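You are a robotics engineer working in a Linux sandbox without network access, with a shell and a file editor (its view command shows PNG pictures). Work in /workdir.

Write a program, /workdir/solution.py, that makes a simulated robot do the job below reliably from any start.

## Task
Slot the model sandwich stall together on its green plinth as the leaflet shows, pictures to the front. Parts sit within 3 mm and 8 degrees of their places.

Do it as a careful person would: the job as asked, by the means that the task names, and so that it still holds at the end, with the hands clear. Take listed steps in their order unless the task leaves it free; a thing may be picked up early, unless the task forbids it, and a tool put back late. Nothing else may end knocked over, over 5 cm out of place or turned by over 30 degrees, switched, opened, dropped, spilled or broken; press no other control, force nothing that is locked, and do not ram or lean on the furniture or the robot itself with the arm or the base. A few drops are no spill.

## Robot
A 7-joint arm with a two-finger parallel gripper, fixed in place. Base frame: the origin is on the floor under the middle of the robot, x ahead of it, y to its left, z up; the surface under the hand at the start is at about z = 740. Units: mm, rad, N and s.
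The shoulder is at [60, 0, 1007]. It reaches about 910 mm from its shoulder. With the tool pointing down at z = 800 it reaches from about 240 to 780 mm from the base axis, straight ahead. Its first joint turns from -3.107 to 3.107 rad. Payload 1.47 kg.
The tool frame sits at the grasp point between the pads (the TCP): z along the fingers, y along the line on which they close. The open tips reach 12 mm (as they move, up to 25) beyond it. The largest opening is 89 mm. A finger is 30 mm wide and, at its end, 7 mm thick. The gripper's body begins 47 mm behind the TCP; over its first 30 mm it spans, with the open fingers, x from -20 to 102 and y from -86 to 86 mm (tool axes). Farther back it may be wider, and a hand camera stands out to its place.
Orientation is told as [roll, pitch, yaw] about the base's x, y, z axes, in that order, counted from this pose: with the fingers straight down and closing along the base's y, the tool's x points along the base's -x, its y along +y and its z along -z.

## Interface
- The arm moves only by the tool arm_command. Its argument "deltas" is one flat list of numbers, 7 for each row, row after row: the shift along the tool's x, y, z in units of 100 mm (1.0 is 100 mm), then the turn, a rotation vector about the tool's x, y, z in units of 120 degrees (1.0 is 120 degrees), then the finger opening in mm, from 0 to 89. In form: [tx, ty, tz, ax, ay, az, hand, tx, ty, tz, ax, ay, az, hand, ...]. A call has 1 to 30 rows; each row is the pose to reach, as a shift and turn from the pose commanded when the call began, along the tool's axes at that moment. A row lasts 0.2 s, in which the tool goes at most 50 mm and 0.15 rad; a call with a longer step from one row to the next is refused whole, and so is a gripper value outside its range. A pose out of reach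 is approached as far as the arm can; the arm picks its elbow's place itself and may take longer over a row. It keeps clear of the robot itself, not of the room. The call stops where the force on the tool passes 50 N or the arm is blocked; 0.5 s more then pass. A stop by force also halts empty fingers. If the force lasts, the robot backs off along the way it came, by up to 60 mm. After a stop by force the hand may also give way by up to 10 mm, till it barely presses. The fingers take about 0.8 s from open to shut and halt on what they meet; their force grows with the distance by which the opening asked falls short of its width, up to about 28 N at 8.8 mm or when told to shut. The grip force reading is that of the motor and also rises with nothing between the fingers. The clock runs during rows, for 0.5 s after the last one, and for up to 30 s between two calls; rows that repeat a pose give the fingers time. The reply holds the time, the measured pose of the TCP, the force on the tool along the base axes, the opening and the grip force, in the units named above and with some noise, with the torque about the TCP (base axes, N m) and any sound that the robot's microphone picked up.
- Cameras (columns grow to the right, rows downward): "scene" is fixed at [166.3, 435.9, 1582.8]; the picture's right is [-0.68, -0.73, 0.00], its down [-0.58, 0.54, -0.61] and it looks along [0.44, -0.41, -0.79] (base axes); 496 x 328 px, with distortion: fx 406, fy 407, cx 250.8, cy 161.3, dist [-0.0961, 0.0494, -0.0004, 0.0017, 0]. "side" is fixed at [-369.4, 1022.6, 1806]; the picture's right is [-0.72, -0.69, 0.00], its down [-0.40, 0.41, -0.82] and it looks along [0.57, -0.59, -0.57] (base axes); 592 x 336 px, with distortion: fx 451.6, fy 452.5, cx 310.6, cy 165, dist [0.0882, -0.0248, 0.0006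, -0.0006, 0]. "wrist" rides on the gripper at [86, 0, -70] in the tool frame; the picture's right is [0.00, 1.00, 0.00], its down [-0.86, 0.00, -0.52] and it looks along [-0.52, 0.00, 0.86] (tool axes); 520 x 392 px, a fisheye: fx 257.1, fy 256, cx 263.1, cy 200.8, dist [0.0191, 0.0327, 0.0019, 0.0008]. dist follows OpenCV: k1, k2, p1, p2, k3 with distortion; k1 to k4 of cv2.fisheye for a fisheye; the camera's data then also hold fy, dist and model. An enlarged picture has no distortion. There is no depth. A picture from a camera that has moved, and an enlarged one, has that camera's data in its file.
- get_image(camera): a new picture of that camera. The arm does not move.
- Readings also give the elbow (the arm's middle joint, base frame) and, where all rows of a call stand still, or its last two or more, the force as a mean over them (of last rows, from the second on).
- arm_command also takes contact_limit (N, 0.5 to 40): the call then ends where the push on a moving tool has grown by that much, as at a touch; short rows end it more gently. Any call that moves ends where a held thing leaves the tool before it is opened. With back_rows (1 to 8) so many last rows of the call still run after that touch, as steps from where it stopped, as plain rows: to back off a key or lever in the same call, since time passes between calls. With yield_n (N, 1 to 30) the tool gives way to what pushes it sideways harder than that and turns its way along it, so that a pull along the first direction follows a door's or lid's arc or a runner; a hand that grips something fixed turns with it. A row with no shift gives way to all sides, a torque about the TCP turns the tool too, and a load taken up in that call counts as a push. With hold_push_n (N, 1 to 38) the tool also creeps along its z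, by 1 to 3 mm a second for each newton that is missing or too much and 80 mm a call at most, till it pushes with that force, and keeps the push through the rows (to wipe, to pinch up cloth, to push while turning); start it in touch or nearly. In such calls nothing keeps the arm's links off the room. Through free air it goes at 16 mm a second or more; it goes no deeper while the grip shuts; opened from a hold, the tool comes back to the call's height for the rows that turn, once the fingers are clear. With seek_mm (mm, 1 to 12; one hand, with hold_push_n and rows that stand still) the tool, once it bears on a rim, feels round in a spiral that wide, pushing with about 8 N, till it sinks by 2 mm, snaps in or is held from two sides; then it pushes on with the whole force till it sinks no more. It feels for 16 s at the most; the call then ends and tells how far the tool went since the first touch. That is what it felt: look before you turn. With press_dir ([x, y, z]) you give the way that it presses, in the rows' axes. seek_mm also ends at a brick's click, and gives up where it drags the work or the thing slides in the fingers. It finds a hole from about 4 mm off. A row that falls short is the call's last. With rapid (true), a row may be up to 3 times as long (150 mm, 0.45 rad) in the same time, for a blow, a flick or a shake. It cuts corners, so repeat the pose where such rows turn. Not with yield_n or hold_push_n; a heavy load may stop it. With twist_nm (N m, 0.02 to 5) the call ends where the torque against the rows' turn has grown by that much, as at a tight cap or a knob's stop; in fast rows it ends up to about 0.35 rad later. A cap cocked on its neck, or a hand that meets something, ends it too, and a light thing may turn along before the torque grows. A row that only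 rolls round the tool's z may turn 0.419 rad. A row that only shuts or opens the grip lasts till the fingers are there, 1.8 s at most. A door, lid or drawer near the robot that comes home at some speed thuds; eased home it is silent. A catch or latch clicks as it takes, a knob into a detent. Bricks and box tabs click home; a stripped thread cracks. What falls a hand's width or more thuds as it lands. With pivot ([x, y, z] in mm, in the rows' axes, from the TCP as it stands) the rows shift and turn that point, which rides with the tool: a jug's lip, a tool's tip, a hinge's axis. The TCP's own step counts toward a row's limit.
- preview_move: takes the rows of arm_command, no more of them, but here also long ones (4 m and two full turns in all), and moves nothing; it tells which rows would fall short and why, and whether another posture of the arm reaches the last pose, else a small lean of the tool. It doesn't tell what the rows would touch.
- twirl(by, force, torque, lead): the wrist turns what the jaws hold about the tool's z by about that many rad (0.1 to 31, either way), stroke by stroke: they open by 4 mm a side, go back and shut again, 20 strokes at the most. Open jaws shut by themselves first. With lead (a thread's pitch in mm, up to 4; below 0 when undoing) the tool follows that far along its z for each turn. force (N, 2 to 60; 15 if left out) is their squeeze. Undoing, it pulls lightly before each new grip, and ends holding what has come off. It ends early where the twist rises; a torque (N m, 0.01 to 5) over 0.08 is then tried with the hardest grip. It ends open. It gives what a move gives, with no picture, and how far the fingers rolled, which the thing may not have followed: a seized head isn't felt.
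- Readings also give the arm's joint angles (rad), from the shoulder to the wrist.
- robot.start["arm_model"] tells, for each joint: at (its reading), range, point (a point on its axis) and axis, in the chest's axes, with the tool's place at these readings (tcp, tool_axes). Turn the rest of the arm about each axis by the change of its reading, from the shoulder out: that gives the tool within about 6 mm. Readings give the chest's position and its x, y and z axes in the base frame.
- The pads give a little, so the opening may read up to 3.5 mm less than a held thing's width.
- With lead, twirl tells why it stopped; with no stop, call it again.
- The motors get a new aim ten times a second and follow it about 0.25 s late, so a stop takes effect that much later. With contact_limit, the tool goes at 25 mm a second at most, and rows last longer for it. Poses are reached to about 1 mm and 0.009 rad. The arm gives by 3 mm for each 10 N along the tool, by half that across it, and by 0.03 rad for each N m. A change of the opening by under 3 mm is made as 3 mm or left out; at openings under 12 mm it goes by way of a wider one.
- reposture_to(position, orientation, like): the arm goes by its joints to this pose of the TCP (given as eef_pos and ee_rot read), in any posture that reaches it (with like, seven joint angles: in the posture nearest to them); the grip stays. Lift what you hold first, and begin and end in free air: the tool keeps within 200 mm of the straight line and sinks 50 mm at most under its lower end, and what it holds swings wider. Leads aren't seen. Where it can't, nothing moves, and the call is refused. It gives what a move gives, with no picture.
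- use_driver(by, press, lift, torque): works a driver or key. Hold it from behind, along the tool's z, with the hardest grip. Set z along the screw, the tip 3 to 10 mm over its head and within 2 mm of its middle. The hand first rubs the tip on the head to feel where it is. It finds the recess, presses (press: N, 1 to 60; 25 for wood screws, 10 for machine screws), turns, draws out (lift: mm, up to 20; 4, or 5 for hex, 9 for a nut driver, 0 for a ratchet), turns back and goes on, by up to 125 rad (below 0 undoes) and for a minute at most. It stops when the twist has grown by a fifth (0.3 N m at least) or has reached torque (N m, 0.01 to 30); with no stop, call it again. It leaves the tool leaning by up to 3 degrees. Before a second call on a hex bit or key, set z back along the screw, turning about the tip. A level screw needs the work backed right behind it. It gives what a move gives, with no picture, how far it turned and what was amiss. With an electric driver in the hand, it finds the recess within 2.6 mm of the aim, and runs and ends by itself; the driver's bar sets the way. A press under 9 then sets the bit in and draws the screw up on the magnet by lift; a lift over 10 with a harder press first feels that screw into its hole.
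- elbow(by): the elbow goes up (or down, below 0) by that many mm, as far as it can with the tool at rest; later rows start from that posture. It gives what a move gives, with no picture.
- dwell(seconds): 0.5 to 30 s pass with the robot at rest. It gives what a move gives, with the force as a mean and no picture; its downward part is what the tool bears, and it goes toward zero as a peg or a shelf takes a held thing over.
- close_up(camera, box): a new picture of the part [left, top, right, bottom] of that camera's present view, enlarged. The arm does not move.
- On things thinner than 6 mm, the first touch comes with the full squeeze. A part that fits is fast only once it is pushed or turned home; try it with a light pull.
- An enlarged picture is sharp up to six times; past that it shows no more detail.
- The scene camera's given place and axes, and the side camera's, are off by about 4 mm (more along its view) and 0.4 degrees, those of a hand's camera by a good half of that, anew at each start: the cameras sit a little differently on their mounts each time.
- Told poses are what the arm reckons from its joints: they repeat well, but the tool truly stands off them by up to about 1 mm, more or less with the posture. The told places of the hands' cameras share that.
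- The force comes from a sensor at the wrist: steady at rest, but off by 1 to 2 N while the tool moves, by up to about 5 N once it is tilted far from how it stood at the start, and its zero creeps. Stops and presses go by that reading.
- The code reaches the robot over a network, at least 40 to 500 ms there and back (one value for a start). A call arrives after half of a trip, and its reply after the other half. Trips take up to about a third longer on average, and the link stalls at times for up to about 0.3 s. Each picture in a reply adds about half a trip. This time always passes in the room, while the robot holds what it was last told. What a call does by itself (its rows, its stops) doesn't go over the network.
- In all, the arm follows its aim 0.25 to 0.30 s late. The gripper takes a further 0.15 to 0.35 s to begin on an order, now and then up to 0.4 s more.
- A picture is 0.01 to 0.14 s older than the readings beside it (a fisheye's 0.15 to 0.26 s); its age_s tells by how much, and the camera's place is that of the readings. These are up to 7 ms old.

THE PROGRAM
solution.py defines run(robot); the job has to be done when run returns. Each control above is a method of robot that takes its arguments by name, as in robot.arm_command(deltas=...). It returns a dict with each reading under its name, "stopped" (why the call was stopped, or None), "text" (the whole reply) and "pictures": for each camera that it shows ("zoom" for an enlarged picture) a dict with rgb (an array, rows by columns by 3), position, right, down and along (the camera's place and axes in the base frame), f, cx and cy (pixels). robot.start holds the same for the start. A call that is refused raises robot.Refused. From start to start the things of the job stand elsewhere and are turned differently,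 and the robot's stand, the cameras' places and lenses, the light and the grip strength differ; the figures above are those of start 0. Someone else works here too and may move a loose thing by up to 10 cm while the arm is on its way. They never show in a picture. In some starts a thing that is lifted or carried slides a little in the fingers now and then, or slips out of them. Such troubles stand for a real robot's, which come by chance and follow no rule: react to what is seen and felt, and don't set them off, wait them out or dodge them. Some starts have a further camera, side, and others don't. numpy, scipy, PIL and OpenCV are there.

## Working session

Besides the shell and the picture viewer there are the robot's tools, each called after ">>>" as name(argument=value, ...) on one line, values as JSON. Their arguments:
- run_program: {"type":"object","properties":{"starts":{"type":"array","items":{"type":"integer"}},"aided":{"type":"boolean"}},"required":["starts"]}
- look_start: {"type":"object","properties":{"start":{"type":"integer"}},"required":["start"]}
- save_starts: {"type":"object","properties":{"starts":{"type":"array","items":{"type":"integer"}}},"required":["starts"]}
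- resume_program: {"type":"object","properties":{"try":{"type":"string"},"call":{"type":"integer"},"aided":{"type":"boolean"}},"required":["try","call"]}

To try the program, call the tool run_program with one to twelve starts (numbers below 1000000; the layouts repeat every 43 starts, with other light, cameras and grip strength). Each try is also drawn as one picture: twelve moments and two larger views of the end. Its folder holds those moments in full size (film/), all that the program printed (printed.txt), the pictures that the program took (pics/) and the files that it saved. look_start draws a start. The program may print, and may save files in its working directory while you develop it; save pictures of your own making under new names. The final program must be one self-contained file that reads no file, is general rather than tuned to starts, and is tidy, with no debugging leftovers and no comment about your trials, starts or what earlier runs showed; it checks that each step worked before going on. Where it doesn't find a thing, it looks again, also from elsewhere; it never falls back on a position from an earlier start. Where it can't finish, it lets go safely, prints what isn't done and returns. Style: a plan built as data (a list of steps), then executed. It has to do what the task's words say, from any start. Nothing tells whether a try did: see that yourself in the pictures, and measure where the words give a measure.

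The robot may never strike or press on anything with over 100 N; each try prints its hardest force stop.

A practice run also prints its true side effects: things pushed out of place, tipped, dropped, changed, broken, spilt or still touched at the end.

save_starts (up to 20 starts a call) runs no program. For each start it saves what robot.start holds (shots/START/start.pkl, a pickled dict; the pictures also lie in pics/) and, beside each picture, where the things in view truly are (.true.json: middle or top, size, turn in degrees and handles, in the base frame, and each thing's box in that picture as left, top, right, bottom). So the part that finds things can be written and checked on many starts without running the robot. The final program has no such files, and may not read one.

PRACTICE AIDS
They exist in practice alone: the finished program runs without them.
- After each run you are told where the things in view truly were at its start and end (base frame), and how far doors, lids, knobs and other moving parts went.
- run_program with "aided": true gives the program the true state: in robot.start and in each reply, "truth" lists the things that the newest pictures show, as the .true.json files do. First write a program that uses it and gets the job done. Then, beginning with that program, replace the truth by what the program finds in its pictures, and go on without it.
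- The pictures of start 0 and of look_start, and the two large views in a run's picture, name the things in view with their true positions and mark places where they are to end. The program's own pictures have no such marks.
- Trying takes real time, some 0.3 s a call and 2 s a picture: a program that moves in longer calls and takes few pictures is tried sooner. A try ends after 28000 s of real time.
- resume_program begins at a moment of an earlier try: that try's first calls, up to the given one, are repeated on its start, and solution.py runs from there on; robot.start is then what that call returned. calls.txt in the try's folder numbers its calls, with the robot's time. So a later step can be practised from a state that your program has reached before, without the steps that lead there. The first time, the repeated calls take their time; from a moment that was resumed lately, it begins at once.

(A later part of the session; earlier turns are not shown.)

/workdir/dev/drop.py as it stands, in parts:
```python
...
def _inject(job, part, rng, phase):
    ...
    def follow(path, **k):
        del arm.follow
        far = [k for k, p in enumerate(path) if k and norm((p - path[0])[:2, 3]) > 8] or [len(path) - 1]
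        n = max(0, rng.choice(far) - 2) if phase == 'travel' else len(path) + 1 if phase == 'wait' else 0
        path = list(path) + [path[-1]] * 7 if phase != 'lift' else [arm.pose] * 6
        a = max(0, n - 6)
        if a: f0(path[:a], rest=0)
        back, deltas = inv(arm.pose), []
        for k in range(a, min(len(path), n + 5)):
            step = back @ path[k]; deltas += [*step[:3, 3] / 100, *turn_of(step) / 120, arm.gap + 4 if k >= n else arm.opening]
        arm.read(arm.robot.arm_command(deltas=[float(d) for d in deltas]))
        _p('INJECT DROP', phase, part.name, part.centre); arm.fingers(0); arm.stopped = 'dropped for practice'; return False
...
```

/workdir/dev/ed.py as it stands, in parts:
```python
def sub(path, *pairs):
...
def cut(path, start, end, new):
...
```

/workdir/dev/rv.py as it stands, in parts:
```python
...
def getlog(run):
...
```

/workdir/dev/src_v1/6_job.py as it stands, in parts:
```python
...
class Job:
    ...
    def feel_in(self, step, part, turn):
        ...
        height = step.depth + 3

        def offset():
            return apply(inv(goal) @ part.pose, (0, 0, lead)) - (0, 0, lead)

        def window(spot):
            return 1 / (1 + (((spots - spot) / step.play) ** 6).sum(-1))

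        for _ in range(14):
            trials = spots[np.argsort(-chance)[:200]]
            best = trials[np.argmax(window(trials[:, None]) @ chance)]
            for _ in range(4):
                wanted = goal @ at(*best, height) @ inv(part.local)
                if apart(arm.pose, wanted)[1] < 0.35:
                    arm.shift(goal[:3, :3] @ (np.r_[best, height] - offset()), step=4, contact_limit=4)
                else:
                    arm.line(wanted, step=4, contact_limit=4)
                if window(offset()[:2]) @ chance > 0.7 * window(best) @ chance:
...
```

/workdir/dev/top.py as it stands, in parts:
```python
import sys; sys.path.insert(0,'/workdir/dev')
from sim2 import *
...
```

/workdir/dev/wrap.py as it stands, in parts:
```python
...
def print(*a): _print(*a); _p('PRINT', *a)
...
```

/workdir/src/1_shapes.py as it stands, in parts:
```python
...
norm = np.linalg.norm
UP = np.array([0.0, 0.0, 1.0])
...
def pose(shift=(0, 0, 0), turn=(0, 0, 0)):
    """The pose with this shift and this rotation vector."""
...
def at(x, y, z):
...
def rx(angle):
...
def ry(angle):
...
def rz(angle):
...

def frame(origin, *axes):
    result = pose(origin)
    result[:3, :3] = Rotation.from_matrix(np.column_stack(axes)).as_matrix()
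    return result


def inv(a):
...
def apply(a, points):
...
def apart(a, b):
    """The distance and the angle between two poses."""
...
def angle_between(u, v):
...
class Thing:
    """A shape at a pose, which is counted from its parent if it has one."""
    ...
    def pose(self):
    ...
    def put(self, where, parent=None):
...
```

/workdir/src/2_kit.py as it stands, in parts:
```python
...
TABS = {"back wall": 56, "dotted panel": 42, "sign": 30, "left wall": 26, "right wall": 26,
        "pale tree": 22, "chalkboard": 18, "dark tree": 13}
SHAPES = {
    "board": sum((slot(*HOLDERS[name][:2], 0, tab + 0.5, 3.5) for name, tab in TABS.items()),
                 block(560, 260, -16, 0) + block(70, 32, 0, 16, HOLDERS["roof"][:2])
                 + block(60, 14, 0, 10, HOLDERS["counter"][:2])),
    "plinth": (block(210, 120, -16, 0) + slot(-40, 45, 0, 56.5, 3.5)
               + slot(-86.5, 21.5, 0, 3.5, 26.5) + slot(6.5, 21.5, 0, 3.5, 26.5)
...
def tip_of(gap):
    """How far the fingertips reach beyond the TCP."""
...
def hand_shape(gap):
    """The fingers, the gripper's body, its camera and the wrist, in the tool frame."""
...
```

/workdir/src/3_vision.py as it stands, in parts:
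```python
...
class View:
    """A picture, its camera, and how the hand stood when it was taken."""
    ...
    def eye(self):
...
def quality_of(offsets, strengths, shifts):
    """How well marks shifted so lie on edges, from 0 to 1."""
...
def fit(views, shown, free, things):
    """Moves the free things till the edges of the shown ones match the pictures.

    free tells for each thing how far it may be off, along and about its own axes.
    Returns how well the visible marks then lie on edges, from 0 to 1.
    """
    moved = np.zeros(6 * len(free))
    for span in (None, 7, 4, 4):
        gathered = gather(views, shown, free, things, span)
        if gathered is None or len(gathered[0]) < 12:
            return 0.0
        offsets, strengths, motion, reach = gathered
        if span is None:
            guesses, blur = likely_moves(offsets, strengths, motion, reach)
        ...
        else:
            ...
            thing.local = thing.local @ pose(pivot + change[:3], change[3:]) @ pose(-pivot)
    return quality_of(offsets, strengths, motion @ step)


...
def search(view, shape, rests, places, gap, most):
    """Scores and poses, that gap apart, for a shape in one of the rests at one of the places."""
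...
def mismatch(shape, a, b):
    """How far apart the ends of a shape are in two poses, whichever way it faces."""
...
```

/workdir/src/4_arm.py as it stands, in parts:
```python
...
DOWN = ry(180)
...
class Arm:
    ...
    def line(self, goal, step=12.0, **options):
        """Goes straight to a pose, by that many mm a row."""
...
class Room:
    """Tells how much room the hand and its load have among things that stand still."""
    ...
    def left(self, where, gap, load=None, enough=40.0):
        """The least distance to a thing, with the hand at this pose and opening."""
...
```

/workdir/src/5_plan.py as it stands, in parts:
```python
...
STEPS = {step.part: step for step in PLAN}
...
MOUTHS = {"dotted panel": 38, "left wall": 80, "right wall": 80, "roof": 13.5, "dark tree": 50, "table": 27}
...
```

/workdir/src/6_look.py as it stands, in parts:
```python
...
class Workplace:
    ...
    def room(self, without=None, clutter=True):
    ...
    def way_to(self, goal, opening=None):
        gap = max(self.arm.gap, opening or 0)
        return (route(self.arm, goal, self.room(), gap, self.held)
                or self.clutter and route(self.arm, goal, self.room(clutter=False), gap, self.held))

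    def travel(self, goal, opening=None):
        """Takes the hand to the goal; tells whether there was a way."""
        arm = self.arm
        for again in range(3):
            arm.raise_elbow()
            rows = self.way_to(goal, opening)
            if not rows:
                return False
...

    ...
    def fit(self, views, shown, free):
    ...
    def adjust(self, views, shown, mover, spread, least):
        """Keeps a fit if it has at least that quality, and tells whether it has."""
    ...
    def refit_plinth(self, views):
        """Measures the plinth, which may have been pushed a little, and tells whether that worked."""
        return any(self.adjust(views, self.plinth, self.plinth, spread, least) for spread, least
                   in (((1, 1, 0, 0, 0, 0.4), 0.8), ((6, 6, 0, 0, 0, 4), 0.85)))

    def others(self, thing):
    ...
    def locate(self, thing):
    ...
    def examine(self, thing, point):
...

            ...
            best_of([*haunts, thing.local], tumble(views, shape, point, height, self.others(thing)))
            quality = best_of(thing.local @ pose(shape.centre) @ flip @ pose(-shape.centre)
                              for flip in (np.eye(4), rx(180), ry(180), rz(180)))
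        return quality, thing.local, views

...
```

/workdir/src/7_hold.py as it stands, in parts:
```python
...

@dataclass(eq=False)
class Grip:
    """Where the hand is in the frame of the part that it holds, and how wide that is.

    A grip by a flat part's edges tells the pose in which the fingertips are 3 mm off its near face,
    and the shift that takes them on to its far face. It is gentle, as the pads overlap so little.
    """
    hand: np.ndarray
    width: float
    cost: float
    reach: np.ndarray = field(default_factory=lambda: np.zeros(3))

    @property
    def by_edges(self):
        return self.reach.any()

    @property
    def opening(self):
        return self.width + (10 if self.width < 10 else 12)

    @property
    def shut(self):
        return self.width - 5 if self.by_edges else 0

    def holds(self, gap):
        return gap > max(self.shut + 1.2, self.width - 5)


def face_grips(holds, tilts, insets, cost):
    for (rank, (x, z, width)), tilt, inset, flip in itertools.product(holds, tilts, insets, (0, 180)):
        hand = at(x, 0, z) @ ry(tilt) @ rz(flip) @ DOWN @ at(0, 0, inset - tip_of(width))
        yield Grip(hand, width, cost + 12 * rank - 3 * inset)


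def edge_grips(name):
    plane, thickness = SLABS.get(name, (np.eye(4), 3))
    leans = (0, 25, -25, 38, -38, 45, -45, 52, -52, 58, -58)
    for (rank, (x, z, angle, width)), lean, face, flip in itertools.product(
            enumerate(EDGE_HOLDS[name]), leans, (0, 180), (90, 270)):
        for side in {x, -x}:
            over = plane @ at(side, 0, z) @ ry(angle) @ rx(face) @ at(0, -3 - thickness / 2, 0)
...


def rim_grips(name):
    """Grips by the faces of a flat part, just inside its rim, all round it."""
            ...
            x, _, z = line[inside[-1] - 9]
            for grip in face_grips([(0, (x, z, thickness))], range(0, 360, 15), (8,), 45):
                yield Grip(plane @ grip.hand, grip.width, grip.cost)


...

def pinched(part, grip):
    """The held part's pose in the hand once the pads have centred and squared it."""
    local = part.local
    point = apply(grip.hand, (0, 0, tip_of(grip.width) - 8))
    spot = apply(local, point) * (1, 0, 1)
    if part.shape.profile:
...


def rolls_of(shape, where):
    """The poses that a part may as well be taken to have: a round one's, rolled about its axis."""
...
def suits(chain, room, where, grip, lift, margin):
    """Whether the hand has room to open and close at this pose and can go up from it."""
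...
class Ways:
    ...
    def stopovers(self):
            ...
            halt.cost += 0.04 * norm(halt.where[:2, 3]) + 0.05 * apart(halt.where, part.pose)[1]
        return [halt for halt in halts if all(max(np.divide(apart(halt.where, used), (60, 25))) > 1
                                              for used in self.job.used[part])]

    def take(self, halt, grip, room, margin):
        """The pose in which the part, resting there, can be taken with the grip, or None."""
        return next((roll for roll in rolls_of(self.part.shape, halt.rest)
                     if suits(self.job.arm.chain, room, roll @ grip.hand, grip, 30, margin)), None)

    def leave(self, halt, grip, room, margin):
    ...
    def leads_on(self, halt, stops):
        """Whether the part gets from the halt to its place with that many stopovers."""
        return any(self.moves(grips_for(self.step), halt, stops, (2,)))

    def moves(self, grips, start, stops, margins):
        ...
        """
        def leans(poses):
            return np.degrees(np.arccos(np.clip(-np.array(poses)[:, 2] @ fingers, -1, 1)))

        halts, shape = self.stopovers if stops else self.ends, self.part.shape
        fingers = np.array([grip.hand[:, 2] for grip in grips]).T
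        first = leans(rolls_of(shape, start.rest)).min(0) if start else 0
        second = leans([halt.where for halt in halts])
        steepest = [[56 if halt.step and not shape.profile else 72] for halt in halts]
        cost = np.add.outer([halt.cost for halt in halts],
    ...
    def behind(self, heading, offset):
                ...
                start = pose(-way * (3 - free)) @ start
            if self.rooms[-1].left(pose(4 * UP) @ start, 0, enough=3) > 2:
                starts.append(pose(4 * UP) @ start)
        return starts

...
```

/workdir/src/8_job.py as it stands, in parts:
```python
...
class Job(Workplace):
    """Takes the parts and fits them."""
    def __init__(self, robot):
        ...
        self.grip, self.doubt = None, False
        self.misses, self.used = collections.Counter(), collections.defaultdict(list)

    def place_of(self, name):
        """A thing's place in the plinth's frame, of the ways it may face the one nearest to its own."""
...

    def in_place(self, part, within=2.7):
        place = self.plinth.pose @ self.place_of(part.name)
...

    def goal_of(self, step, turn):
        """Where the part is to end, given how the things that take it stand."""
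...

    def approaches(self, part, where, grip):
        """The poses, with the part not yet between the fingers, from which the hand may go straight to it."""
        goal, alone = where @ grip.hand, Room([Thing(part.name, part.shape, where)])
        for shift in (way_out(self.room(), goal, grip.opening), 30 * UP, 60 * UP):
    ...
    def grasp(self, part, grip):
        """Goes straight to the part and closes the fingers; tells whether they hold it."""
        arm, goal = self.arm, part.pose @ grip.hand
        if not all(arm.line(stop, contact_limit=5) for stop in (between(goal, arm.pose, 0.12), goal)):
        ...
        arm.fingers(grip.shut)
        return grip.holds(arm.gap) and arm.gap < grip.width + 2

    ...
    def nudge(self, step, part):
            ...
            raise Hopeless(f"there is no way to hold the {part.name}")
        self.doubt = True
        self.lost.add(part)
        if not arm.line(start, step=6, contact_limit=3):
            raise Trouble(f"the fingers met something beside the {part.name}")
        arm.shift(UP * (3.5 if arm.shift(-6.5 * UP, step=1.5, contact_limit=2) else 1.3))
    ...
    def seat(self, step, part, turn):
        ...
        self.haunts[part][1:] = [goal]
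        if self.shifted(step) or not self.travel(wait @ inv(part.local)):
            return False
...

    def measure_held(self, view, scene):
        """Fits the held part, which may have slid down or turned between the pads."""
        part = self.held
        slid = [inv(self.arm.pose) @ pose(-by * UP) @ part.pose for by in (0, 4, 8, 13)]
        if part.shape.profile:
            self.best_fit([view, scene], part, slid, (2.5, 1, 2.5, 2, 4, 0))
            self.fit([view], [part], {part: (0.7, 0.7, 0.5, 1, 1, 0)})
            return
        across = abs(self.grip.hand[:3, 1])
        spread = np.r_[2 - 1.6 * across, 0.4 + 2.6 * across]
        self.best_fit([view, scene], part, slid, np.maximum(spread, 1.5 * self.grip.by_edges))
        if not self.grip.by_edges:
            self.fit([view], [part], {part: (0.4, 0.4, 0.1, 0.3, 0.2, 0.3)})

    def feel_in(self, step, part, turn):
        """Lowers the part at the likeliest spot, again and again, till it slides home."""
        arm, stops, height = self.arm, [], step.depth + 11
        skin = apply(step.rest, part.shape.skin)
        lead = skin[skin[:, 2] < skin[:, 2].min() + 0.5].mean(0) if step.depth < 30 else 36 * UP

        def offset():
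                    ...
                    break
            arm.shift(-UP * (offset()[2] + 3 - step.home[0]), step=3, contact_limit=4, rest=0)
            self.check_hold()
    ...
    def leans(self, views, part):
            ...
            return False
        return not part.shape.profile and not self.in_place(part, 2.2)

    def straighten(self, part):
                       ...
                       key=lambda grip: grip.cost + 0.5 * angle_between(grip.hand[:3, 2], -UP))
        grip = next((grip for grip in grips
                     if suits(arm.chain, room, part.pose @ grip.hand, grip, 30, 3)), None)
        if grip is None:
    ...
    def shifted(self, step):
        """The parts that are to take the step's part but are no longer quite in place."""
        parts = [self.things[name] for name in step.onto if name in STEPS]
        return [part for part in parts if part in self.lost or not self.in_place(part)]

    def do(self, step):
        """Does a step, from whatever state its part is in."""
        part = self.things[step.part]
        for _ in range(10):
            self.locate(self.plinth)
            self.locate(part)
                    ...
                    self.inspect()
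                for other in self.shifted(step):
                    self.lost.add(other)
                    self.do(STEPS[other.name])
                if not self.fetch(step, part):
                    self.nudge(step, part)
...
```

View /workdir/m.png

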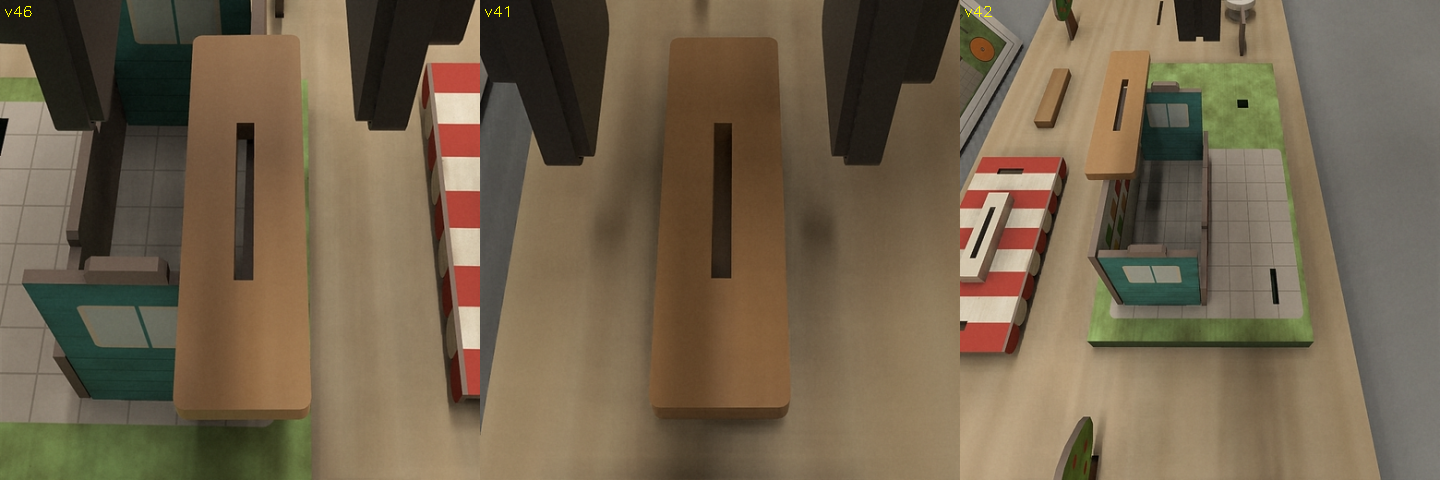

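```bash
cd /workdir/dev; export OMP_NUM_THREADS=1 OPENBLAS_NUM_THREADS=1; cp -r ../src /tmp/src_bak_1300; cat > /tmp/e.py <<'E'
import sys; sys.path.insert(0,'/workdir/dev')
from ed import *
# travel: narrow first
sub('src/6_look.py',('''        gap = max(self.arm.gap, opening or 0)
''','''        gap = opening or self.arm.gap
'''),('''        arm = self.arm
        for again in range(3):
''','''        arm = self.arm
        if opening is not None and opening < arm.gap - 4:
            arm.fingers(opening)
        for again in range(3):
'''),('''        """Measures the plinth, which may have been pushed a little, and tells whether that worked."""
        return any(self.adjust(views, self.plinth, self.plinth, spread, least) for spread, least
                   in (((1, 1, 0, 0, 0, 0.4), 0.8), ((6, 6, 0, 0, 0, 4), 0.85)))
''','''        """Measures the plinth, which may have been pushed a little, and tells whether that worked."""
        return any(self.adjust(views, self.plinth, self.plinth, (shift, shift, 0, 0, 0, turn), least)
                   for shift, turn, least in ((1, 0.4, 0.8), (6, 4, 0.85), (0.2, 0.1, 0.62)))
'''))
sub('src/3_vision.py',('''    return quality_of(offsets, strengths, motion @ step)
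''','''    return quality_of(offsets, strengths, motion @ step) * min(1.0, len(offsets) / 30)
'''))
cut('src/7_hold.py','@dataclass(eq=False)\nclass Grip','def edge_grips','''@dataclass(eq=False)
class Grip:
    """Where the hand is in the frame of the part that it holds, and how wide that is.

    A grip by a flat part's edges tells the pose in which the fingertips are 3 mm off its near face,
    and the shift that takes them on to its far face. It is gentle, as the pads overlap so little.
    In a skew grip the hand comes more upright than a leaning plate, and the pads draw that straight.
    """
    hand: np.ndarray
    width: float
    cost: float
    reach: np.ndarray = field(default_factory=lambda: np.zeros(3))
    skew: float = 0

    @functools.cached_property
    def entry(self):
        return self.hand @ about(self.pads, rx(self.skew))

    @property
    def pads(self):
        return (tip_of(self.width) - 8) * UP

    @property
    def by_edges(self):
        return self.reach.any()

    @property
    def opening(self):
        return self.width + (10 if self.width < 10 else 12) + abs(self.skew) / 4

    @property
    def shut(self):
        return self.width - 5 if self.by_edges else 0

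    def holds(self, gap):
        return gap > max(self.shut + min(1.2, 0.45 * self.width), self.width - 5)


def face_grips(holds, tilts, insets, cost, plane=np.eye(4)):
    for (rank, (x, z, width)), tilt, inset, flip in itertools.product(holds, tilts, insets, (0, 180)):
        hand = plane @ at(x, 0, z) @ ry(tilt) @ rz(flip) @ DOWN @ at(0, 0, inset - tip_of(width))
        yield Grip(hand, width, cost + 12 * rank - 3 * inset)


''')
cut('src/7_hold.py','            for grip in face_grips([(0, (x, z, thickness))]','def pinched','''            yield from face_grips([(0, (x, z, thickness))], range(0, 360, 15), (8,), 45, plane)


def valance_grips():
    """Grips by the roof's valance, which stands up when the roof lies on its back."""
    for x, tilt in itertools.product((-40, 0, 40), range(120, 241, 15)):
        z = -2.2 - 13.5 * abs(np.sin(np.radians(tilt)))
        yield from face_grips([(0, (x, z, 1.5))], (tilt,), (0,), 60, at(0, -28.75, 0))


@functools.lru_cache(maxsize=None)
def grips_for(step):
    """The ways to hold a part. It costs extra if the camera would look down on the parasol."""
    shape = SHAPES[step.part]
    if shape.profile:
        grips = list(face_grips(enumerate(step.holds), range(0, 181, 10), (11, 8, 5.5), 0))
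    else:
        grips = [*face_grips(enumerate(step.holds), range(-50, 51, 5), (8,), 0), *rim_grips(step.part)]
        grips += [Grip(grip.hand, grip.width, grip.cost + 30, skew=skew)
                  for grip in grips for skew in (-18, 18)]
        grips += edge_grips(step.part)
    if step.part == "roof":
        grips += valance_grips()
    for grip in grips:
        if step.part == "parasol" and grip.hand[1, 1] > 0:
            grip.cost += 0.5 * angle_between(grip.hand[:3, 2], -UP)
    alone = Room([Thing(step.part, shape, np.eye(4))])
    return [grip for grip in grips
            if alone.left(pose(grip.reach) @ grip.entry, grip.opening, enough=3) > 1.5]


''')
sub('src/7_hold.py',("    point = apply(grip.hand, (0, 0, tip_of(grip.width) - 8))\n","    point = apply(grip.hand, grip.pads)\n"),
('''        return next((roll for roll in rolls_of(self.part.shape, halt.rest)
                     if suits(self.job.arm.chain, room, roll @ grip.hand, grip, 30, margin)), None)
''','''        if grip.skew and abs((halt.rest @ grip.entry)[2, 1]) > abs((halt.rest @ grip.hand)[2, 1]) - 0.02:
            return None
        return next((roll for roll in rolls_of(self.part.shape, halt.rest)
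                     if suits(self.job.arm.chain, room, roll @ grip.entry, grip, 30, margin)
                     and room.left(roll @ pose(0.6 * grip.reach) @ grip.entry, grip.opening, enough=1) > 0.5), None)
'''),
('''        def leans(poses):
            return np.degrees(np.arccos(np.clip(-np.array(poses)[:, 2] @ fingers, -1, 1)))

        halts, shape = self.stopovers if stops else self.ends, self.part.shape
        fingers = np.array([grip.hand[:, 2] for grip in grips]).T
        first = leans(rolls_of(shape, start.rest)).min(0) if start else 0
        second = leans([halt.where for halt in halts])
''','''        def leans(poses, hands):
            return np.degrees(np.arccos(np.clip(-np.array(poses)[:, 2] @ np.array(hands)[..., 2].T, -1, 1)))

        halts, shape = self.stopovers if stops else self.ends, self.part.shape
        first = leans(rolls_of(shape, start.rest), [grip.entry for grip in grips]).min(0) if start else 0
        second = leans([halt.where for halt in halts], [grip.hand for grip in grips])
'''),
('''        return any(self.moves(grips_for(self.step), halt, stops, (2,)))
''','''        return any(self.moves([grip for grip in grips_for(self.step) if not grip.skew], halt, stops, (2,)))
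'''),
('''            if self.rooms[-1].left(pose(4 * UP) @ start, 0, enough=3) > 2:
                starts.append(pose(4 * UP) @ start)
''','''            start = pose(4 * UP) @ start
            if (part.shape.distance(apply(inv(part.pose) @ start, [tip_of(0) * UP]))[0] < 22
                    and self.is_new(start) and self.rooms[-1].left(start, 0, enough=3) > 2):
                starts.append(start)
'''),
('''        return [halt for halt in halts if all(max(np.divide(apart(halt.where, used), (60, 25))) > 1
                                              for used in self.job.used[part])]
''','''        return [halt for halt in halts if self.is_new(halt.where)]

    def is_new(self, where):
        return all(max(np.divide(apart(where, used), (60, 25))) > 1 for used in self.job.used[self.part])
'''))
sub('src/1_shapes.py',('''def frame(origin''','''def about(point, turn):
    return pose(point) @ turn @ pose(-point)


def frame(origin'''))
sub('src/6_look.py',('''thing.local @ pose(shape.centre) @ flip @ pose(-shape.centre)
                              for flip''','''thing.local @ about(shape.centre, flip)
                              for flip'''))
cut('src/8_job.py','    def in_place(','    def goal_of','''    def in_place(self, part, lean=6.0):
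        """Whether the part's foot is at its place, and it leans no more than that."""
        distance, angle = apart(part.pose, self.plinth.pose @ self.place_of(part.name))
        return (distance < 2.8 and angle_between(part.pose[:3, 2], UP) < lean
                and (part.shape.profile or angle < 7))

    def is_true(self, part):
        """Whether a fitted part stands true enough, also for what it has to bear."""
        off = part.centre - apply(self.plinth.pose @ self.place_of(part.name), part.shape.centre)
        bears = part.name in TABS and part.name in MOUTHS
        return norm(off[:2]) < 2.2 and self.in_place(part, 1.9 if bears else 6)

''')
sub('src/8_job.py',("goal, alone = where @ grip.hand, Room","goal, alone = where @ grip.entry, Room"),
("arm, goal = self.arm, part.pose @ grip.hand","arm, goal = self.arm, part.pose @ grip.entry"),
("arm.gap < grip.width + 2","arm.gap < grip.width + 2 + abs(grip.skew) / 3"),
('''        self.doubt = True
        self.lost.add(part)
        if not arm.line(start''','''        self.doubt = True
        self.lost.add(part)
        self.used[part].append(start)
        if not arm.line(start'''),
("return not part.shape.profile and not self.in_place(part, 2.2)","return not part.shape.profile and not self.is_true(part)"),
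('''        """The parts that are to take the step's part but are no longer quite in place."""
        parts = [self.things[name] for name in step.onto if name in STEPS]
        return [part for part in parts if part in self.lost or not self.in_place(part)]
''','''        """Whether a part that is to take the step's part leans, and may yet be set straight."""
        return any(not self.is_true(self.things[name]) and self.mended[name] < 3
                   for name in step.onto if name in STEPS)
'''),
('''                for other in self.shifted(step):
                    self.lost.add(other)
                    self.do(STEPS[other.name])
''',''),
('''        grip = next((grip for grip in grips
                     if suits(arm.chain''','''        self.mended[part.name] += 1
        grip = next((grip for grip in grips
                     if suits(arm.chain'''),
("        self.misses, self.used = collections.Counter(), collections.defaultdict(list)\n","        self.misses, self.mended = collections.Counter(), collections.Counter()\n        self.used = collections.defaultdict(list)\n"),
("        if self.shifted(step) or not self.travel(wait","        if not self.travel(wait"),
("        for _ in range(10):\n            self.locate(self.plinth)","        for _ in range(14):\n            self.locate(self.plinth)"),
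("step=3, contact_limit=4, rest=0)","step=3, rest=0,\n                      contact_limit=2.5 if self.grip.by_edges else 4)"),
)
cut('src/8_job.py','    def measure_held','    def feel_in','''    def measure_held(self, view, scene):
        """Fits the held part. It may have slid or turned between the pads, but that needs good evidence."""
        part, grip, before = self.held, self.grip, self.held.local
        across = abs(grip.hand[:3, 1])
        spread = np.maximum(np.r_[2 - 1.6 * across, 0.4 + 2.6 * across], 1.5 * grip.by_edges)
        spread, fine = ((2.5, 1, 2.5, 2, 4, 0), (0.7, 0.7, 0.5, 1, 1, 0)) if part.shape.profile else (
            spread, (0.4, 0.4, 0.1, 0.3, 0.2, 0.3))

        def weigh(_views, _part, quality):
            return quality - 0.012 * min(8.0, mismatch(part.shape, part.local, before))

        slides = [pose(-by * self.arm.pose[2, :3]) @ before for by in (0, 4, 8, 13)]
        if self.best_fit([view, scene], part, slides, spread, weigh) < 0.68:
            moves = [pose(by * ry(way)[:3, 0]) for by in (7, 16) for way in range(0, 360, 45)]
            moves += [about(grip.pads, ry(turn)) for turn in (-25, -16, -8, 8, 16, 25)]
            self.best_fit([view, scene], part, [part.local] + [move @ before for move in moves], spread, weigh)
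        if not grip.by_edges:
            self.fit([view], [part], {part: fine})

''')
sub('dev/drop.py',("        path = list(path) + [path[-1]] * 7 if","        path = list(path) + [path[-1]] * 7 if"),("        if a: f0(path[:a], rest=0)\n","        if a and not f0(path[:a], rest=0): return False\n"),("        for k in range(a, min(len(path), n + 5)):","        if apart(arm.pose, path[a])[0] > 48 or apart(arm.pose, path[a])[1] > 8.4: path = [arm.pose] * len(path)\n        for k in range(a, min(len(path), n + 5)):"))
E
python3 /tmp/e.py && cat > mh.py <<'E'
# replay measure_held on logged sights:  mh.py k n run...
from rv import *
k0,n0=int(sys.argv[1]),int(sys.argv[2]); runs=sorted(os.path.basename(d) for a in sys.argv[3:] for d in glob.glob(f'/workdir/runs/{a}*'))
for run in runs[k0::n0]:
    L=getlog(run); last=None
    for k,f in enumerate(L['fits']):
        cams=[L['views'][i]['camera'] for i in f['views']]; name=f['shown'][0]
        if cams!=['wrist','scene'] or f['views']==last or name=='plinth': continue
        last=f['views']; sn=[s for s in L['snaps'] if s['call']<=f['call']][-1]
        if sn['what']!='deliver' or sn['held']!=name or L['views'][f['views'][0]]['gap']>sn['gap']+3: continue
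        tr=L['views'][f['views'][0]]['truth']; tr=tr['things'] if isinstance(tr,dict) else tr
        class R: start=L['start']
        j=Job(R); v0=L['views'][f['views'][0]]; j.hand.local=v0['hand']; j.hand.shape=hand_shape(round(v0['gap']*2)/2); j.wrist.local=inv(v0['hand'])@f['pre'][0]['wrist']; sc=j.arm.cameras['scene']; sc.local=f['pre'][1]['scene']
        for n,p in f['pre'][0].items():
            if n in j.things: j.things[n].put(p)
        part=j.held=j.things[name]; part.put(part.pose,j.hand); j.grip=Grip(**{a:b for a,b in sn['grip'].items() if a in('hand','width','cost','reach','skew')})
        c=[t for t in tr if 'centre' in t and name.split()[-1] in t['name']]
        if not c: continue
        c=min((np.array(t['centre']) for t in c),key=lambda p:norm(p-part.centre)); e0=part.centre-c
        views=[View(L['views'][i]['lens'],cam,j.hand) for i,cam in zip(f['views'],(j.wrist,sc))]
        qs=[]; bf=j.best_fit
        def best_fit(*a): q=bf(*a); qs.append(round(q,2)); return q
        j.best_fit=best_fit; t0=time.time(); j.measure_held(*views); e=part.centre-c
        g=[g for g in L['fits'][k:k+5] if g['views'][0]==f['views'][0] and g['shown']==[name]][-1]; eo=apply(g['post'][0][name],part.shape.centre)-c
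        print(run[4:],k,name,'E'*int(j.grip.by_edges),np.array(qs),'before %.1f old %.1f new %.1f'%(norm(e0),norm(eo),norm(e)),e.round(1),flush=True)
E
python3 mh.py 0 2 040 > /tmp/a.txt & python3 mh.py 1 2 040 > /tmp/b.txt; wait; cat /tmp/a.txt /tmp/b.txt > /tmp/c.txt; wc -l /tmp/c.txt; python3 - <<'E'
import re
for l in open('/tmp/c.txt'):
    m=re.search(r'\[(.*?)\] before (\S+) old (\S+) new (\S+)',l); q=m[1].split()
    if len(q)>1 or float(m[2])>3 or float(m[4])>2.2: print(l.rstrip())
E
```

```text
154 /tmp/c.txt
start47 47 back wall  [0.5  0.83] before 18.1 old 18.9 new 1.9 [ 0.4 -0.3 -1.8]
start47 54 back wall  [0.64 0.81] before 18.4 old 20.6 new 1.3 [-0.1 -0.1 -1.3]
start47 61 back wall  [0.59 0.81] before 20.3 old 25.0 new 1.6 [ 0.6 -0.1 -1.4]
start47 68 back wall  [0.65 0.75] before 25.2 old 26.2 new 24.8 [  0.3   0.6 -24.8]
start47 75 back wall  [0.58 0.57] before 26.7 old 27.2 new 27.4 [ -0.1 -27.1   3.9]
start47 82 back wall  [0.55 0.57] before 26.9 old 26.1 new 13.7 [ -0.3 -13.4  -3. ]
start56 237 pale tree  [0.82] before 1.2 old 2.3 new 2.3 [ 0.8  0.1 -2.2]
start59 21 back wall  [0.91] before 2.1 old 2.3 new 2.3 [-1.   1.6 -1.3]
start59 33 left wall  [0.95] before 1.8 old 2.4 new 2.4 [-1.6  0.7 -1.7]
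start59 57 dotted panel  [0.77] before 7.4 old 1.6 new 1.6 [-0.5  0.4 -1.5]
start68 48 back wall E [0.81] before 3.9 old 8.7 new 0.5 [-0.4  0.2  0.1]
start68 113 back wall E [0.83] before 3.4 old 15.0 new 0.8 [-0.7  0.1 -0.3]
start68 333 pale tree  [0.8] before 12.3 old 0.6 new 0.6 [ 0.2  0.5 -0.4]
start83 98 dotted panel  [0.94] before 2.7 old 2.3 new 2.3 [-0.6  1.5 -1.7]
start83 486 pale tree  [0.92] before 2.6 old 2.4 new 2.4 [ 0.6  1.1 -2. ]
start46 76 right wall  [0.86] before 13.7 old 1.7 new 1.7 [ 0.1 -1.  -1.4]
start46 409 table  [0.74] before 2.4 old 2.3 new 2.3 [-0.4 -1.5 -1.6]
start46 420 parasol  [0.93] before 2.0 old 2.5 new 2.5 [-0.7 -2.2 -1. ]
start46 622 chalkboard E [0.94] before 2.1 old 13.5 new 2.4 [-1.2 -0.9 -1.8]
start54 69 back wall  [0.95] before 0.7 old 2.9 new 2.6 [ 0.2 -1.9 -1.8]
start54 222 dotted panel  [0.82] before 1.2 old 2.3 new 2.3 [ 0.6 -0.8 -2. ]
start75 199 sign  [0.81] before 2.7 old 3.0 new 3.0 [-0.1  3.  -0.4]
start75 229 pale tree  [0.93] before 1.9 old 2.9 new 2.9 [ 0.   1.7 -2.3]
start75 443 chalkboard  [0.87] before 3.4 old 2.6 new 2.6 [-0.1  2.5  0.5]
start84 154 dotted panel E [0.81] before 4.9 old 10.8 new 1.0 [ 0.3 -0.8 -0.4]
start84 427 dark tree  [0.61 0.81] before 6.0 old 5.6 new 0.7 [-0.  -0.7  0. ]
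start84 434 dark tree  [0.88] before 6.1 old 5.6 new 5.6 [ 0.2  2.4 -5.1]
start84 441 dark tree  [0.64 0.82] before 5.7 old 5.6 new 0.3 [ 0.3  0.  -0.1]
start84 448 dark tree  [0.6  0.73] before 5.2 old 9.2 new 1.2 [0.4 0.3 1.1]
```

```bash
cd /workdir && ls && wc -l src/*.py && cat build.sh && cat dev/res.py && cat dev/drop.py && cat dev/wrap.py
```

```text
build.sh
cases
dev
m.png
m2.png
pics
runs
shots
solution.py
src
start0
tru.py
   302 src/1_shapes.py
   135 src/2_kit.py
   412 src/3_vision.py
   222 src/4_arm.py
    64 src/5_plan.py
   333 src/6_look.py
   287 src/7_hold.py
   414 src/8_job.py
  2169 total
#!/bin/bash
# ./build.sh [final | extra.py]
cd /workdir; cat src/[0-9]*.py > solution.py
if [ "$1" != final ]; then [ -n "$1" ] && cat "$1" >> solution.py; cat dev/wrap.py >> solution.py; fi
python3 -c "import ast;ast.parse(open('/workdir/solution.py').read())" && wc -l solution.py

def run(robot):
    import re, glob
    here = np.array(robot.dwell(seconds=0.5)['eef_pos']); found = []
    for name, call, more in CASES:
        pos = snap = None
        for l in open(glob.glob(f'/workdir/runs/{name}')[0] + '/trace.txt'):
            m = re.match(r'\[(\d+) \d+\] (.*)', l)
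            if not m: continue
            if int(m[1]) > call: break
            if m[2].startswith('@'): pos = np.array(re.search(r'\[([^\]]*)\]', m[2])[1].split(), float)
            if m[2].startswith('snap#') and 'withdraw' not in m[2]: snap = int(m[2].split()[0][5:]), int(m[1])
        found.append((norm(pos - here), name, call, more, snap))
    _, name, call, more, (k, at_call) = min(found)
    job = _resume(robot, name, k); print('resumed', name, k)
    if at_call < call: job.recover()
    left = [s for s in PLAN if job.things[s.part].parent is not job.plinth]
    job.doubt = True
    for step in left[:more]:
        if not job.persist(job.do, step): print('FAILED', step.part); break
    else: job.persist(job.inspect)
    job.persist(job.withdraw)

_DROP = dict(p=0.3, parts=None, left=3, seed=0)
def _inject(job, part, rng, phase):
    arm = job.arm; f0 = arm.follow
    def follow(path, **k):
        del arm.follow
        far = [k for k, p in enumerate(path) if k and norm((p - path[0])[:2, 3]) > 8] or [len(path) - 1]
        n = max(0, rng.choice(far) - 2) if phase == 'travel' else len(path) + 1 if phase == 'wait' else 0
        path = list(path) + [path[-1]] * 7 if phase != 'lift' else [arm.pose] * 6
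        a = max(0, n - 6)
        if a and not f0(path[:a], rest=0): return False
        back, deltas = inv(arm.pose), []
        if apart(arm.pose, path[a])[0] > 48 or apart(arm.pose, path[a])[1] > 8.4: path = [arm.pose] * len(path)
        for k in range(a, min(len(path), n + 5)):
            step = back @ path[k]; deltas += [*step[:3, 3] / 100, *turn_of(step) / 120, arm.gap + 4 if k >= n else arm.opening]
        arm.read(arm.robot.arm_command(deltas=[float(d) for d in deltas]))
        _p('INJECT DROP', phase, part.name, part.centre); arm.fingers(0); arm.stopped = 'dropped for practice'; return False
    arm.follow = follow
def _rng(job): return _DROP.setdefault('rng', np.random.default_rng(int(abs(job.arm.lenses['scene']['f'] * 1000 + _DROP['seed']))))
_seat0 = Job.deliver
def _seat(self, step, part):
    rng = _rng(self)
    if (part.name in _DROP['parts'] if _DROP['parts'] else rng.random() < _DROP['p']) and _DROP['left'] > 0 and part.name not in _DROP.setdefault('done', set()):
        _DROP['left'] -= 1; _DROP['done'].add(part.name); _inject(self, part, rng, rng.choice(['lift', 'travel', 'wait'], p=(0.25, 0.55, 0.2)))
    return _seat0(self, step, part)
Job.deliver = _seat


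# ======== development wrapper (never in the final file)
import pickle as _pk, time as _tm, traceback as _tb
np.set_printoptions(precision=2, suppress=True, linewidth=200)
_print = print
_LOG = []; _S = {'n': 0, 't': 0}
def _six(T): return np.r_[T[:3, 3], turn_of(T)]
def _p(*a):
    with open('trace.txt', 'a') as f: _print(f"[{_S['n']} {_S['t']:.0f}]", *a, file=f)
def _snap(things, view): return {t.name: view.where(t).copy() for t in things if t.local is not None}
_fit0 = fit
def fit(views, shown, free, things):
    before = {t: t.local.copy() for t in free}
    things0 = things; things = list(things) + [t for t in shown if t not in things]
    pre = [(_snap(things + [v.camera], v)) for v in views]
    q = _fit0(views, shown, free, things0)
    k = len(_LOG)
    _LOG.append(dict(views=[v.idx for v in views], shown=[t.name for t in shown], free={t.name: s for t, s in free.items()},
                     pre=pre, post=[_snap(things + [v.camera], v) for v in views], q=q, call=_S['n']))
    _p(f"  fit#{k} v{[v.idx for v in views]} q={q:.2f}", *[f"{t.name}:{_six(inv(pose(pivot_of(t))) @ inv(before[t]) @ t.local @ pose(pivot_of(t)))}" for t in free])
    return q
_VIEWS = []
_vi = View.__init__
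def _vinit(self, picture, camera, hand):
    _vi(self, picture, camera, hand); self.idx = len(_VIEWS)
    _VIEWS.append(dict(lens=dict(picture), camera=camera.name, campose=camera.pose.copy(), hand=hand.pose.copy(), gap=_S.get('gap', 89), truth=_S.get('truth'), call=_S['n']))
View.__init__ = _vinit
def _truth(T):
    job = _S.get('job'); T = T['things'] if isinstance(T, dict) else T; out = []
    for t in T:
        if 'centre' not in t or 'yaw' not in t: continue
        c = np.array(t['centre'])
        near = [x for x in job.present() if x.name.split()[-1] in t['name'].split() and (x.name.split()[0] in t['name'] or 'side wall' in t['name'] and x.name != 'back wall')] if job else []
        if not near: continue
        x = min(near, key=lambda x: norm(x.centre - c)); e = x.centre - c
        if x is job.held or norm(e) > 3.5 and x.name != 'board': out.append(f"{x.name}{'*' * (x is job.held)} true{c} y{t['yaw']} t{t.get('tilt')} err{e.round(1)}")
    if out: _p('   TRUTH', '; '.join(out))
class _Robot:
    def __init__(s, r): s.r = r; s.start = r.start; s.Refused = r.Refused
    def __getattr__(s, name):
        f = getattr(s.r, name)
        def call(**k):
            _S['n'] += 1; L = f(**k)
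            if 'time' in L: _S['t'] = L['time']
            if L.get('truth') and name == 'close_up': _truth(L['truth']); _S['truth'] = L['truth']
            if 'eef_pos' in L:
                _S['gap'] = L['finger_gap']; d = k.get('deltas', [0] * 7)
                _p('@' + name[:3], len(d) // 7, *[f'{a[:4]}={b}' for a, b in k.items() if a != 'deltas'], np.array(L['eef_pos']), np.degrees(L['ee_rot']).round(1), 'F', np.array(L['ft_force']), 'g', L['finger_gap'], L['grip_force'], 'j3', L['joint angles'][2], (L['stopped'] or '')[:60],
                   ' | '.join(l for l in L['text'].split('\n') if not l.startswith(('time', 'eef', 'ee_', 'ft_', 'moment', 'finger_', 'grip_', 'joint', 'elbow', 'chest', 'mean', 'stopped', 'truth', 'stops so')))[:200])
            return L
        return call
def _trace(cls, name, show):
    f = getattr(cls, name)
    def g(self, *a, **k):
        _p('>>', name, *[getattr(x, 'part', getattr(x, 'name', '')) for x in a][:1]); t0 = _tm.process_time()
        r = f(self, *a, **k)
        if show: _p('<<', name, show(self, r, *a), f'cpu {_tm.process_time() - t0:.1f}')
        return r
    setattr(cls, name, g)
_trace(Workplace, 'calibrate', lambda s, r: (_six(inv(s.arm.mount) @ s.wrist.local), _six(s.plinth.pose)))
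_trace(Job, 'fetch', lambda s, r, *a: r and (_six(s.grip.hand @ DOWN).round(0), s.grip.width, s.grip.by_edges))
_trace(Job, 'nudge', lambda s, r, st, part: part.centre)
_trace(Job, 'seat', lambda s, r, st, *a: (r, st.onto, st.place, turn_of(st.rest).round(0)))
_trace(Job, 'straighten', lambda s, r, *a: r)
_trace(Job, 'inspect', lambda s, r: '; '.join(f"{t.name} {(apply(t.local, t.shape.centre) - apply(s.place_of(t.name), t.shape.centre)).round(1)} {angle_between(t.pose[:3, 2], UP):.1f}" for t in s.fitted()))
_lg = Job.let_go
def _letgo(self, where, *a): _p('   let go: off', _six(inv(where) @ self.held.pose)); return _lg(self, where, *a)
Job.let_go = _letgo
for _n in ('pick', 'put_down', 'check', 'recover', 'sight'): _trace(Job, _n, None)
_trace(Workplace, 'find', lambda s, r, t, *g: (t.centre, round(angle_between(t.pose[:3, 2], UP)), [(c.centre[:2].round(), round(c.shape.radius)) for c in s.clutter]))
_trace(Workplace, 'examine', lambda s, r, t, p, *g: (p, round(r[0], 2), r[1] is not None and apply(r[1], t.shape.centre)))
_cr = Workplace.credence
def _cred(self, views, thing, q): r = _cr(self, views, thing, q); _p(f'    fit# credence {r:.2f}', thing.centre, round(angle_between(thing.pose[:3, 2], UP))); return r
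Workplace.credence = _cred
_pt = pattern
def pattern(view, thing, others): r = _pt(view, thing, others); _p('    PATTERN', thing.name, view.idx, np.round(r, 3)); return r
def print(*a): _print(*a); _p('PRINT', *a)
_ji = Job.__init__
def _jinit(self, robot): _ji(self, robot); _S['job'] = self
Job.__init__ = _jinit
_fi = Job.feel_in
def _feel(self, step, part, turn, *a):
    rd = self.arm.read; skin = apply(step.rest, part.shape.skin)
    lead = skin[skin[:, 2] < skin[:, 2].min() + 0.5].mean(0) if step.depth < 30 else 36 * UP
    def read(L): rd(L); _p('    off' + '!' * bool(L['stopped']), _six(pose(-lead) @ step.rest @ inv(self.goal_of(step, turn)) @ part.pose @ inv(step.rest) @ pose(lead)))
    self.arm.read = read
    try: return _fi(self, step, part, turn, *a)
    finally: del self.arm.read
Job.feel_in = _feel
_SNAPS = []
def _state(job):
    arm = job.arm
    return dict(call=_S['n'], things={n: (t.local is not None and t.local.copy(), t.parent and t.parent.name) for n, t in job.things.items()},
                lost=[t.name for t in job.lost], held=job.held and job.held.name, grip=job.grip and vars(job.grip), haunts={t.name: list(h) for t, h in job.haunts.items()},
                clutter=[c.shape.solids for c in job.clutter], hand=arm.pose.copy(), joints=arm.joints.copy(), gap=arm.gap, opening=arm.opening, wrist=job.wrist.local.copy(),
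                trim=arm.trim, scene=arm.cameras['scene'].local, earlier=[(v.idx, {t.name: p for t, p in v.known.items()}) for v in job.earlier])
def _resume(robot, run, k):
    import glob
    L = _pk.load(open(sorted(glob.glob(f'/workdir/runs/{run}*'))[0] + '/log.pkl', 'rb')); s = L['snaps'][k]; now = robot.start
    robot.start = _S['start'] = L['start']; job = Job(robot); arm = job.arm; T = job.things | {'hand': job.hand, 'surroundings': job.backdrop, 'backdrop': job.backdrop}
    for n, (loc, par) in s['things'].items(): T[n].local = None if loc is False else loc; T[n].parent = T.get(par)
    job.lost = {T[n] for n in s['lost']}; job.held = T.get(s['held']); job.grip = s['grip'] and Grip(**s['grip'])
    job.haunts = {T[n]: h for n, h in s['haunts'].items()}; job.clutter = [Thing('clutter', Shape(c), np.eye(4)) for c in s['clutter']]
    arm.opening = s['opening']; job.wrist.local = s['wrist']; arm.trim = s.get('trim', np.eye(4)); arm.cameras['scene'].local = s.get('scene', arm.cameras['scene'].local)
    for i, known in s.get('earlier', []):
        v = View(L['views'][i]['lens'], job.wrist, job.hand); v.known = {T[n]: p for n, p in known.items()}; v.hand_shape = hand_shape(round(L['views'][i]['gap'])); job.earlier.append(v)
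    arm.hand.local = s['hand']; arm.read(robot.dwell(seconds=0.5)); return job
def _snapshot(name):
    f = getattr(Job, name)
    def g(self, *a, **k):
        _SNAPS.append(_state(self) | dict(what=name)); _p(f'snap#{len(_SNAPS) - 1}', name); return f(self, *a, **k)
    setattr(Job, name, g)
for _n in ('fetch', 'deliver', 'inspect', 'withdraw'): _snapshot(_n)
_run0 = run
def run(robot):
    try: _run0(_Robot(robot))
    except BaseException: _print(_tb.format_exc()[-300:]); _p(_tb.format_exc())
    finally:
        _pk.dump(dict(fits=_LOG, views=_VIEWS, snaps=_SNAPS, start={k: v for k, v in _S.get('start', robot.start).items() if k != 'truth'}), open('log.pkl', 'wb')); print('calls', _S['n'], 'time', _S['t'], 'pics', len(_VIEWS), 'cpu', round(_tm.process_time()))
```

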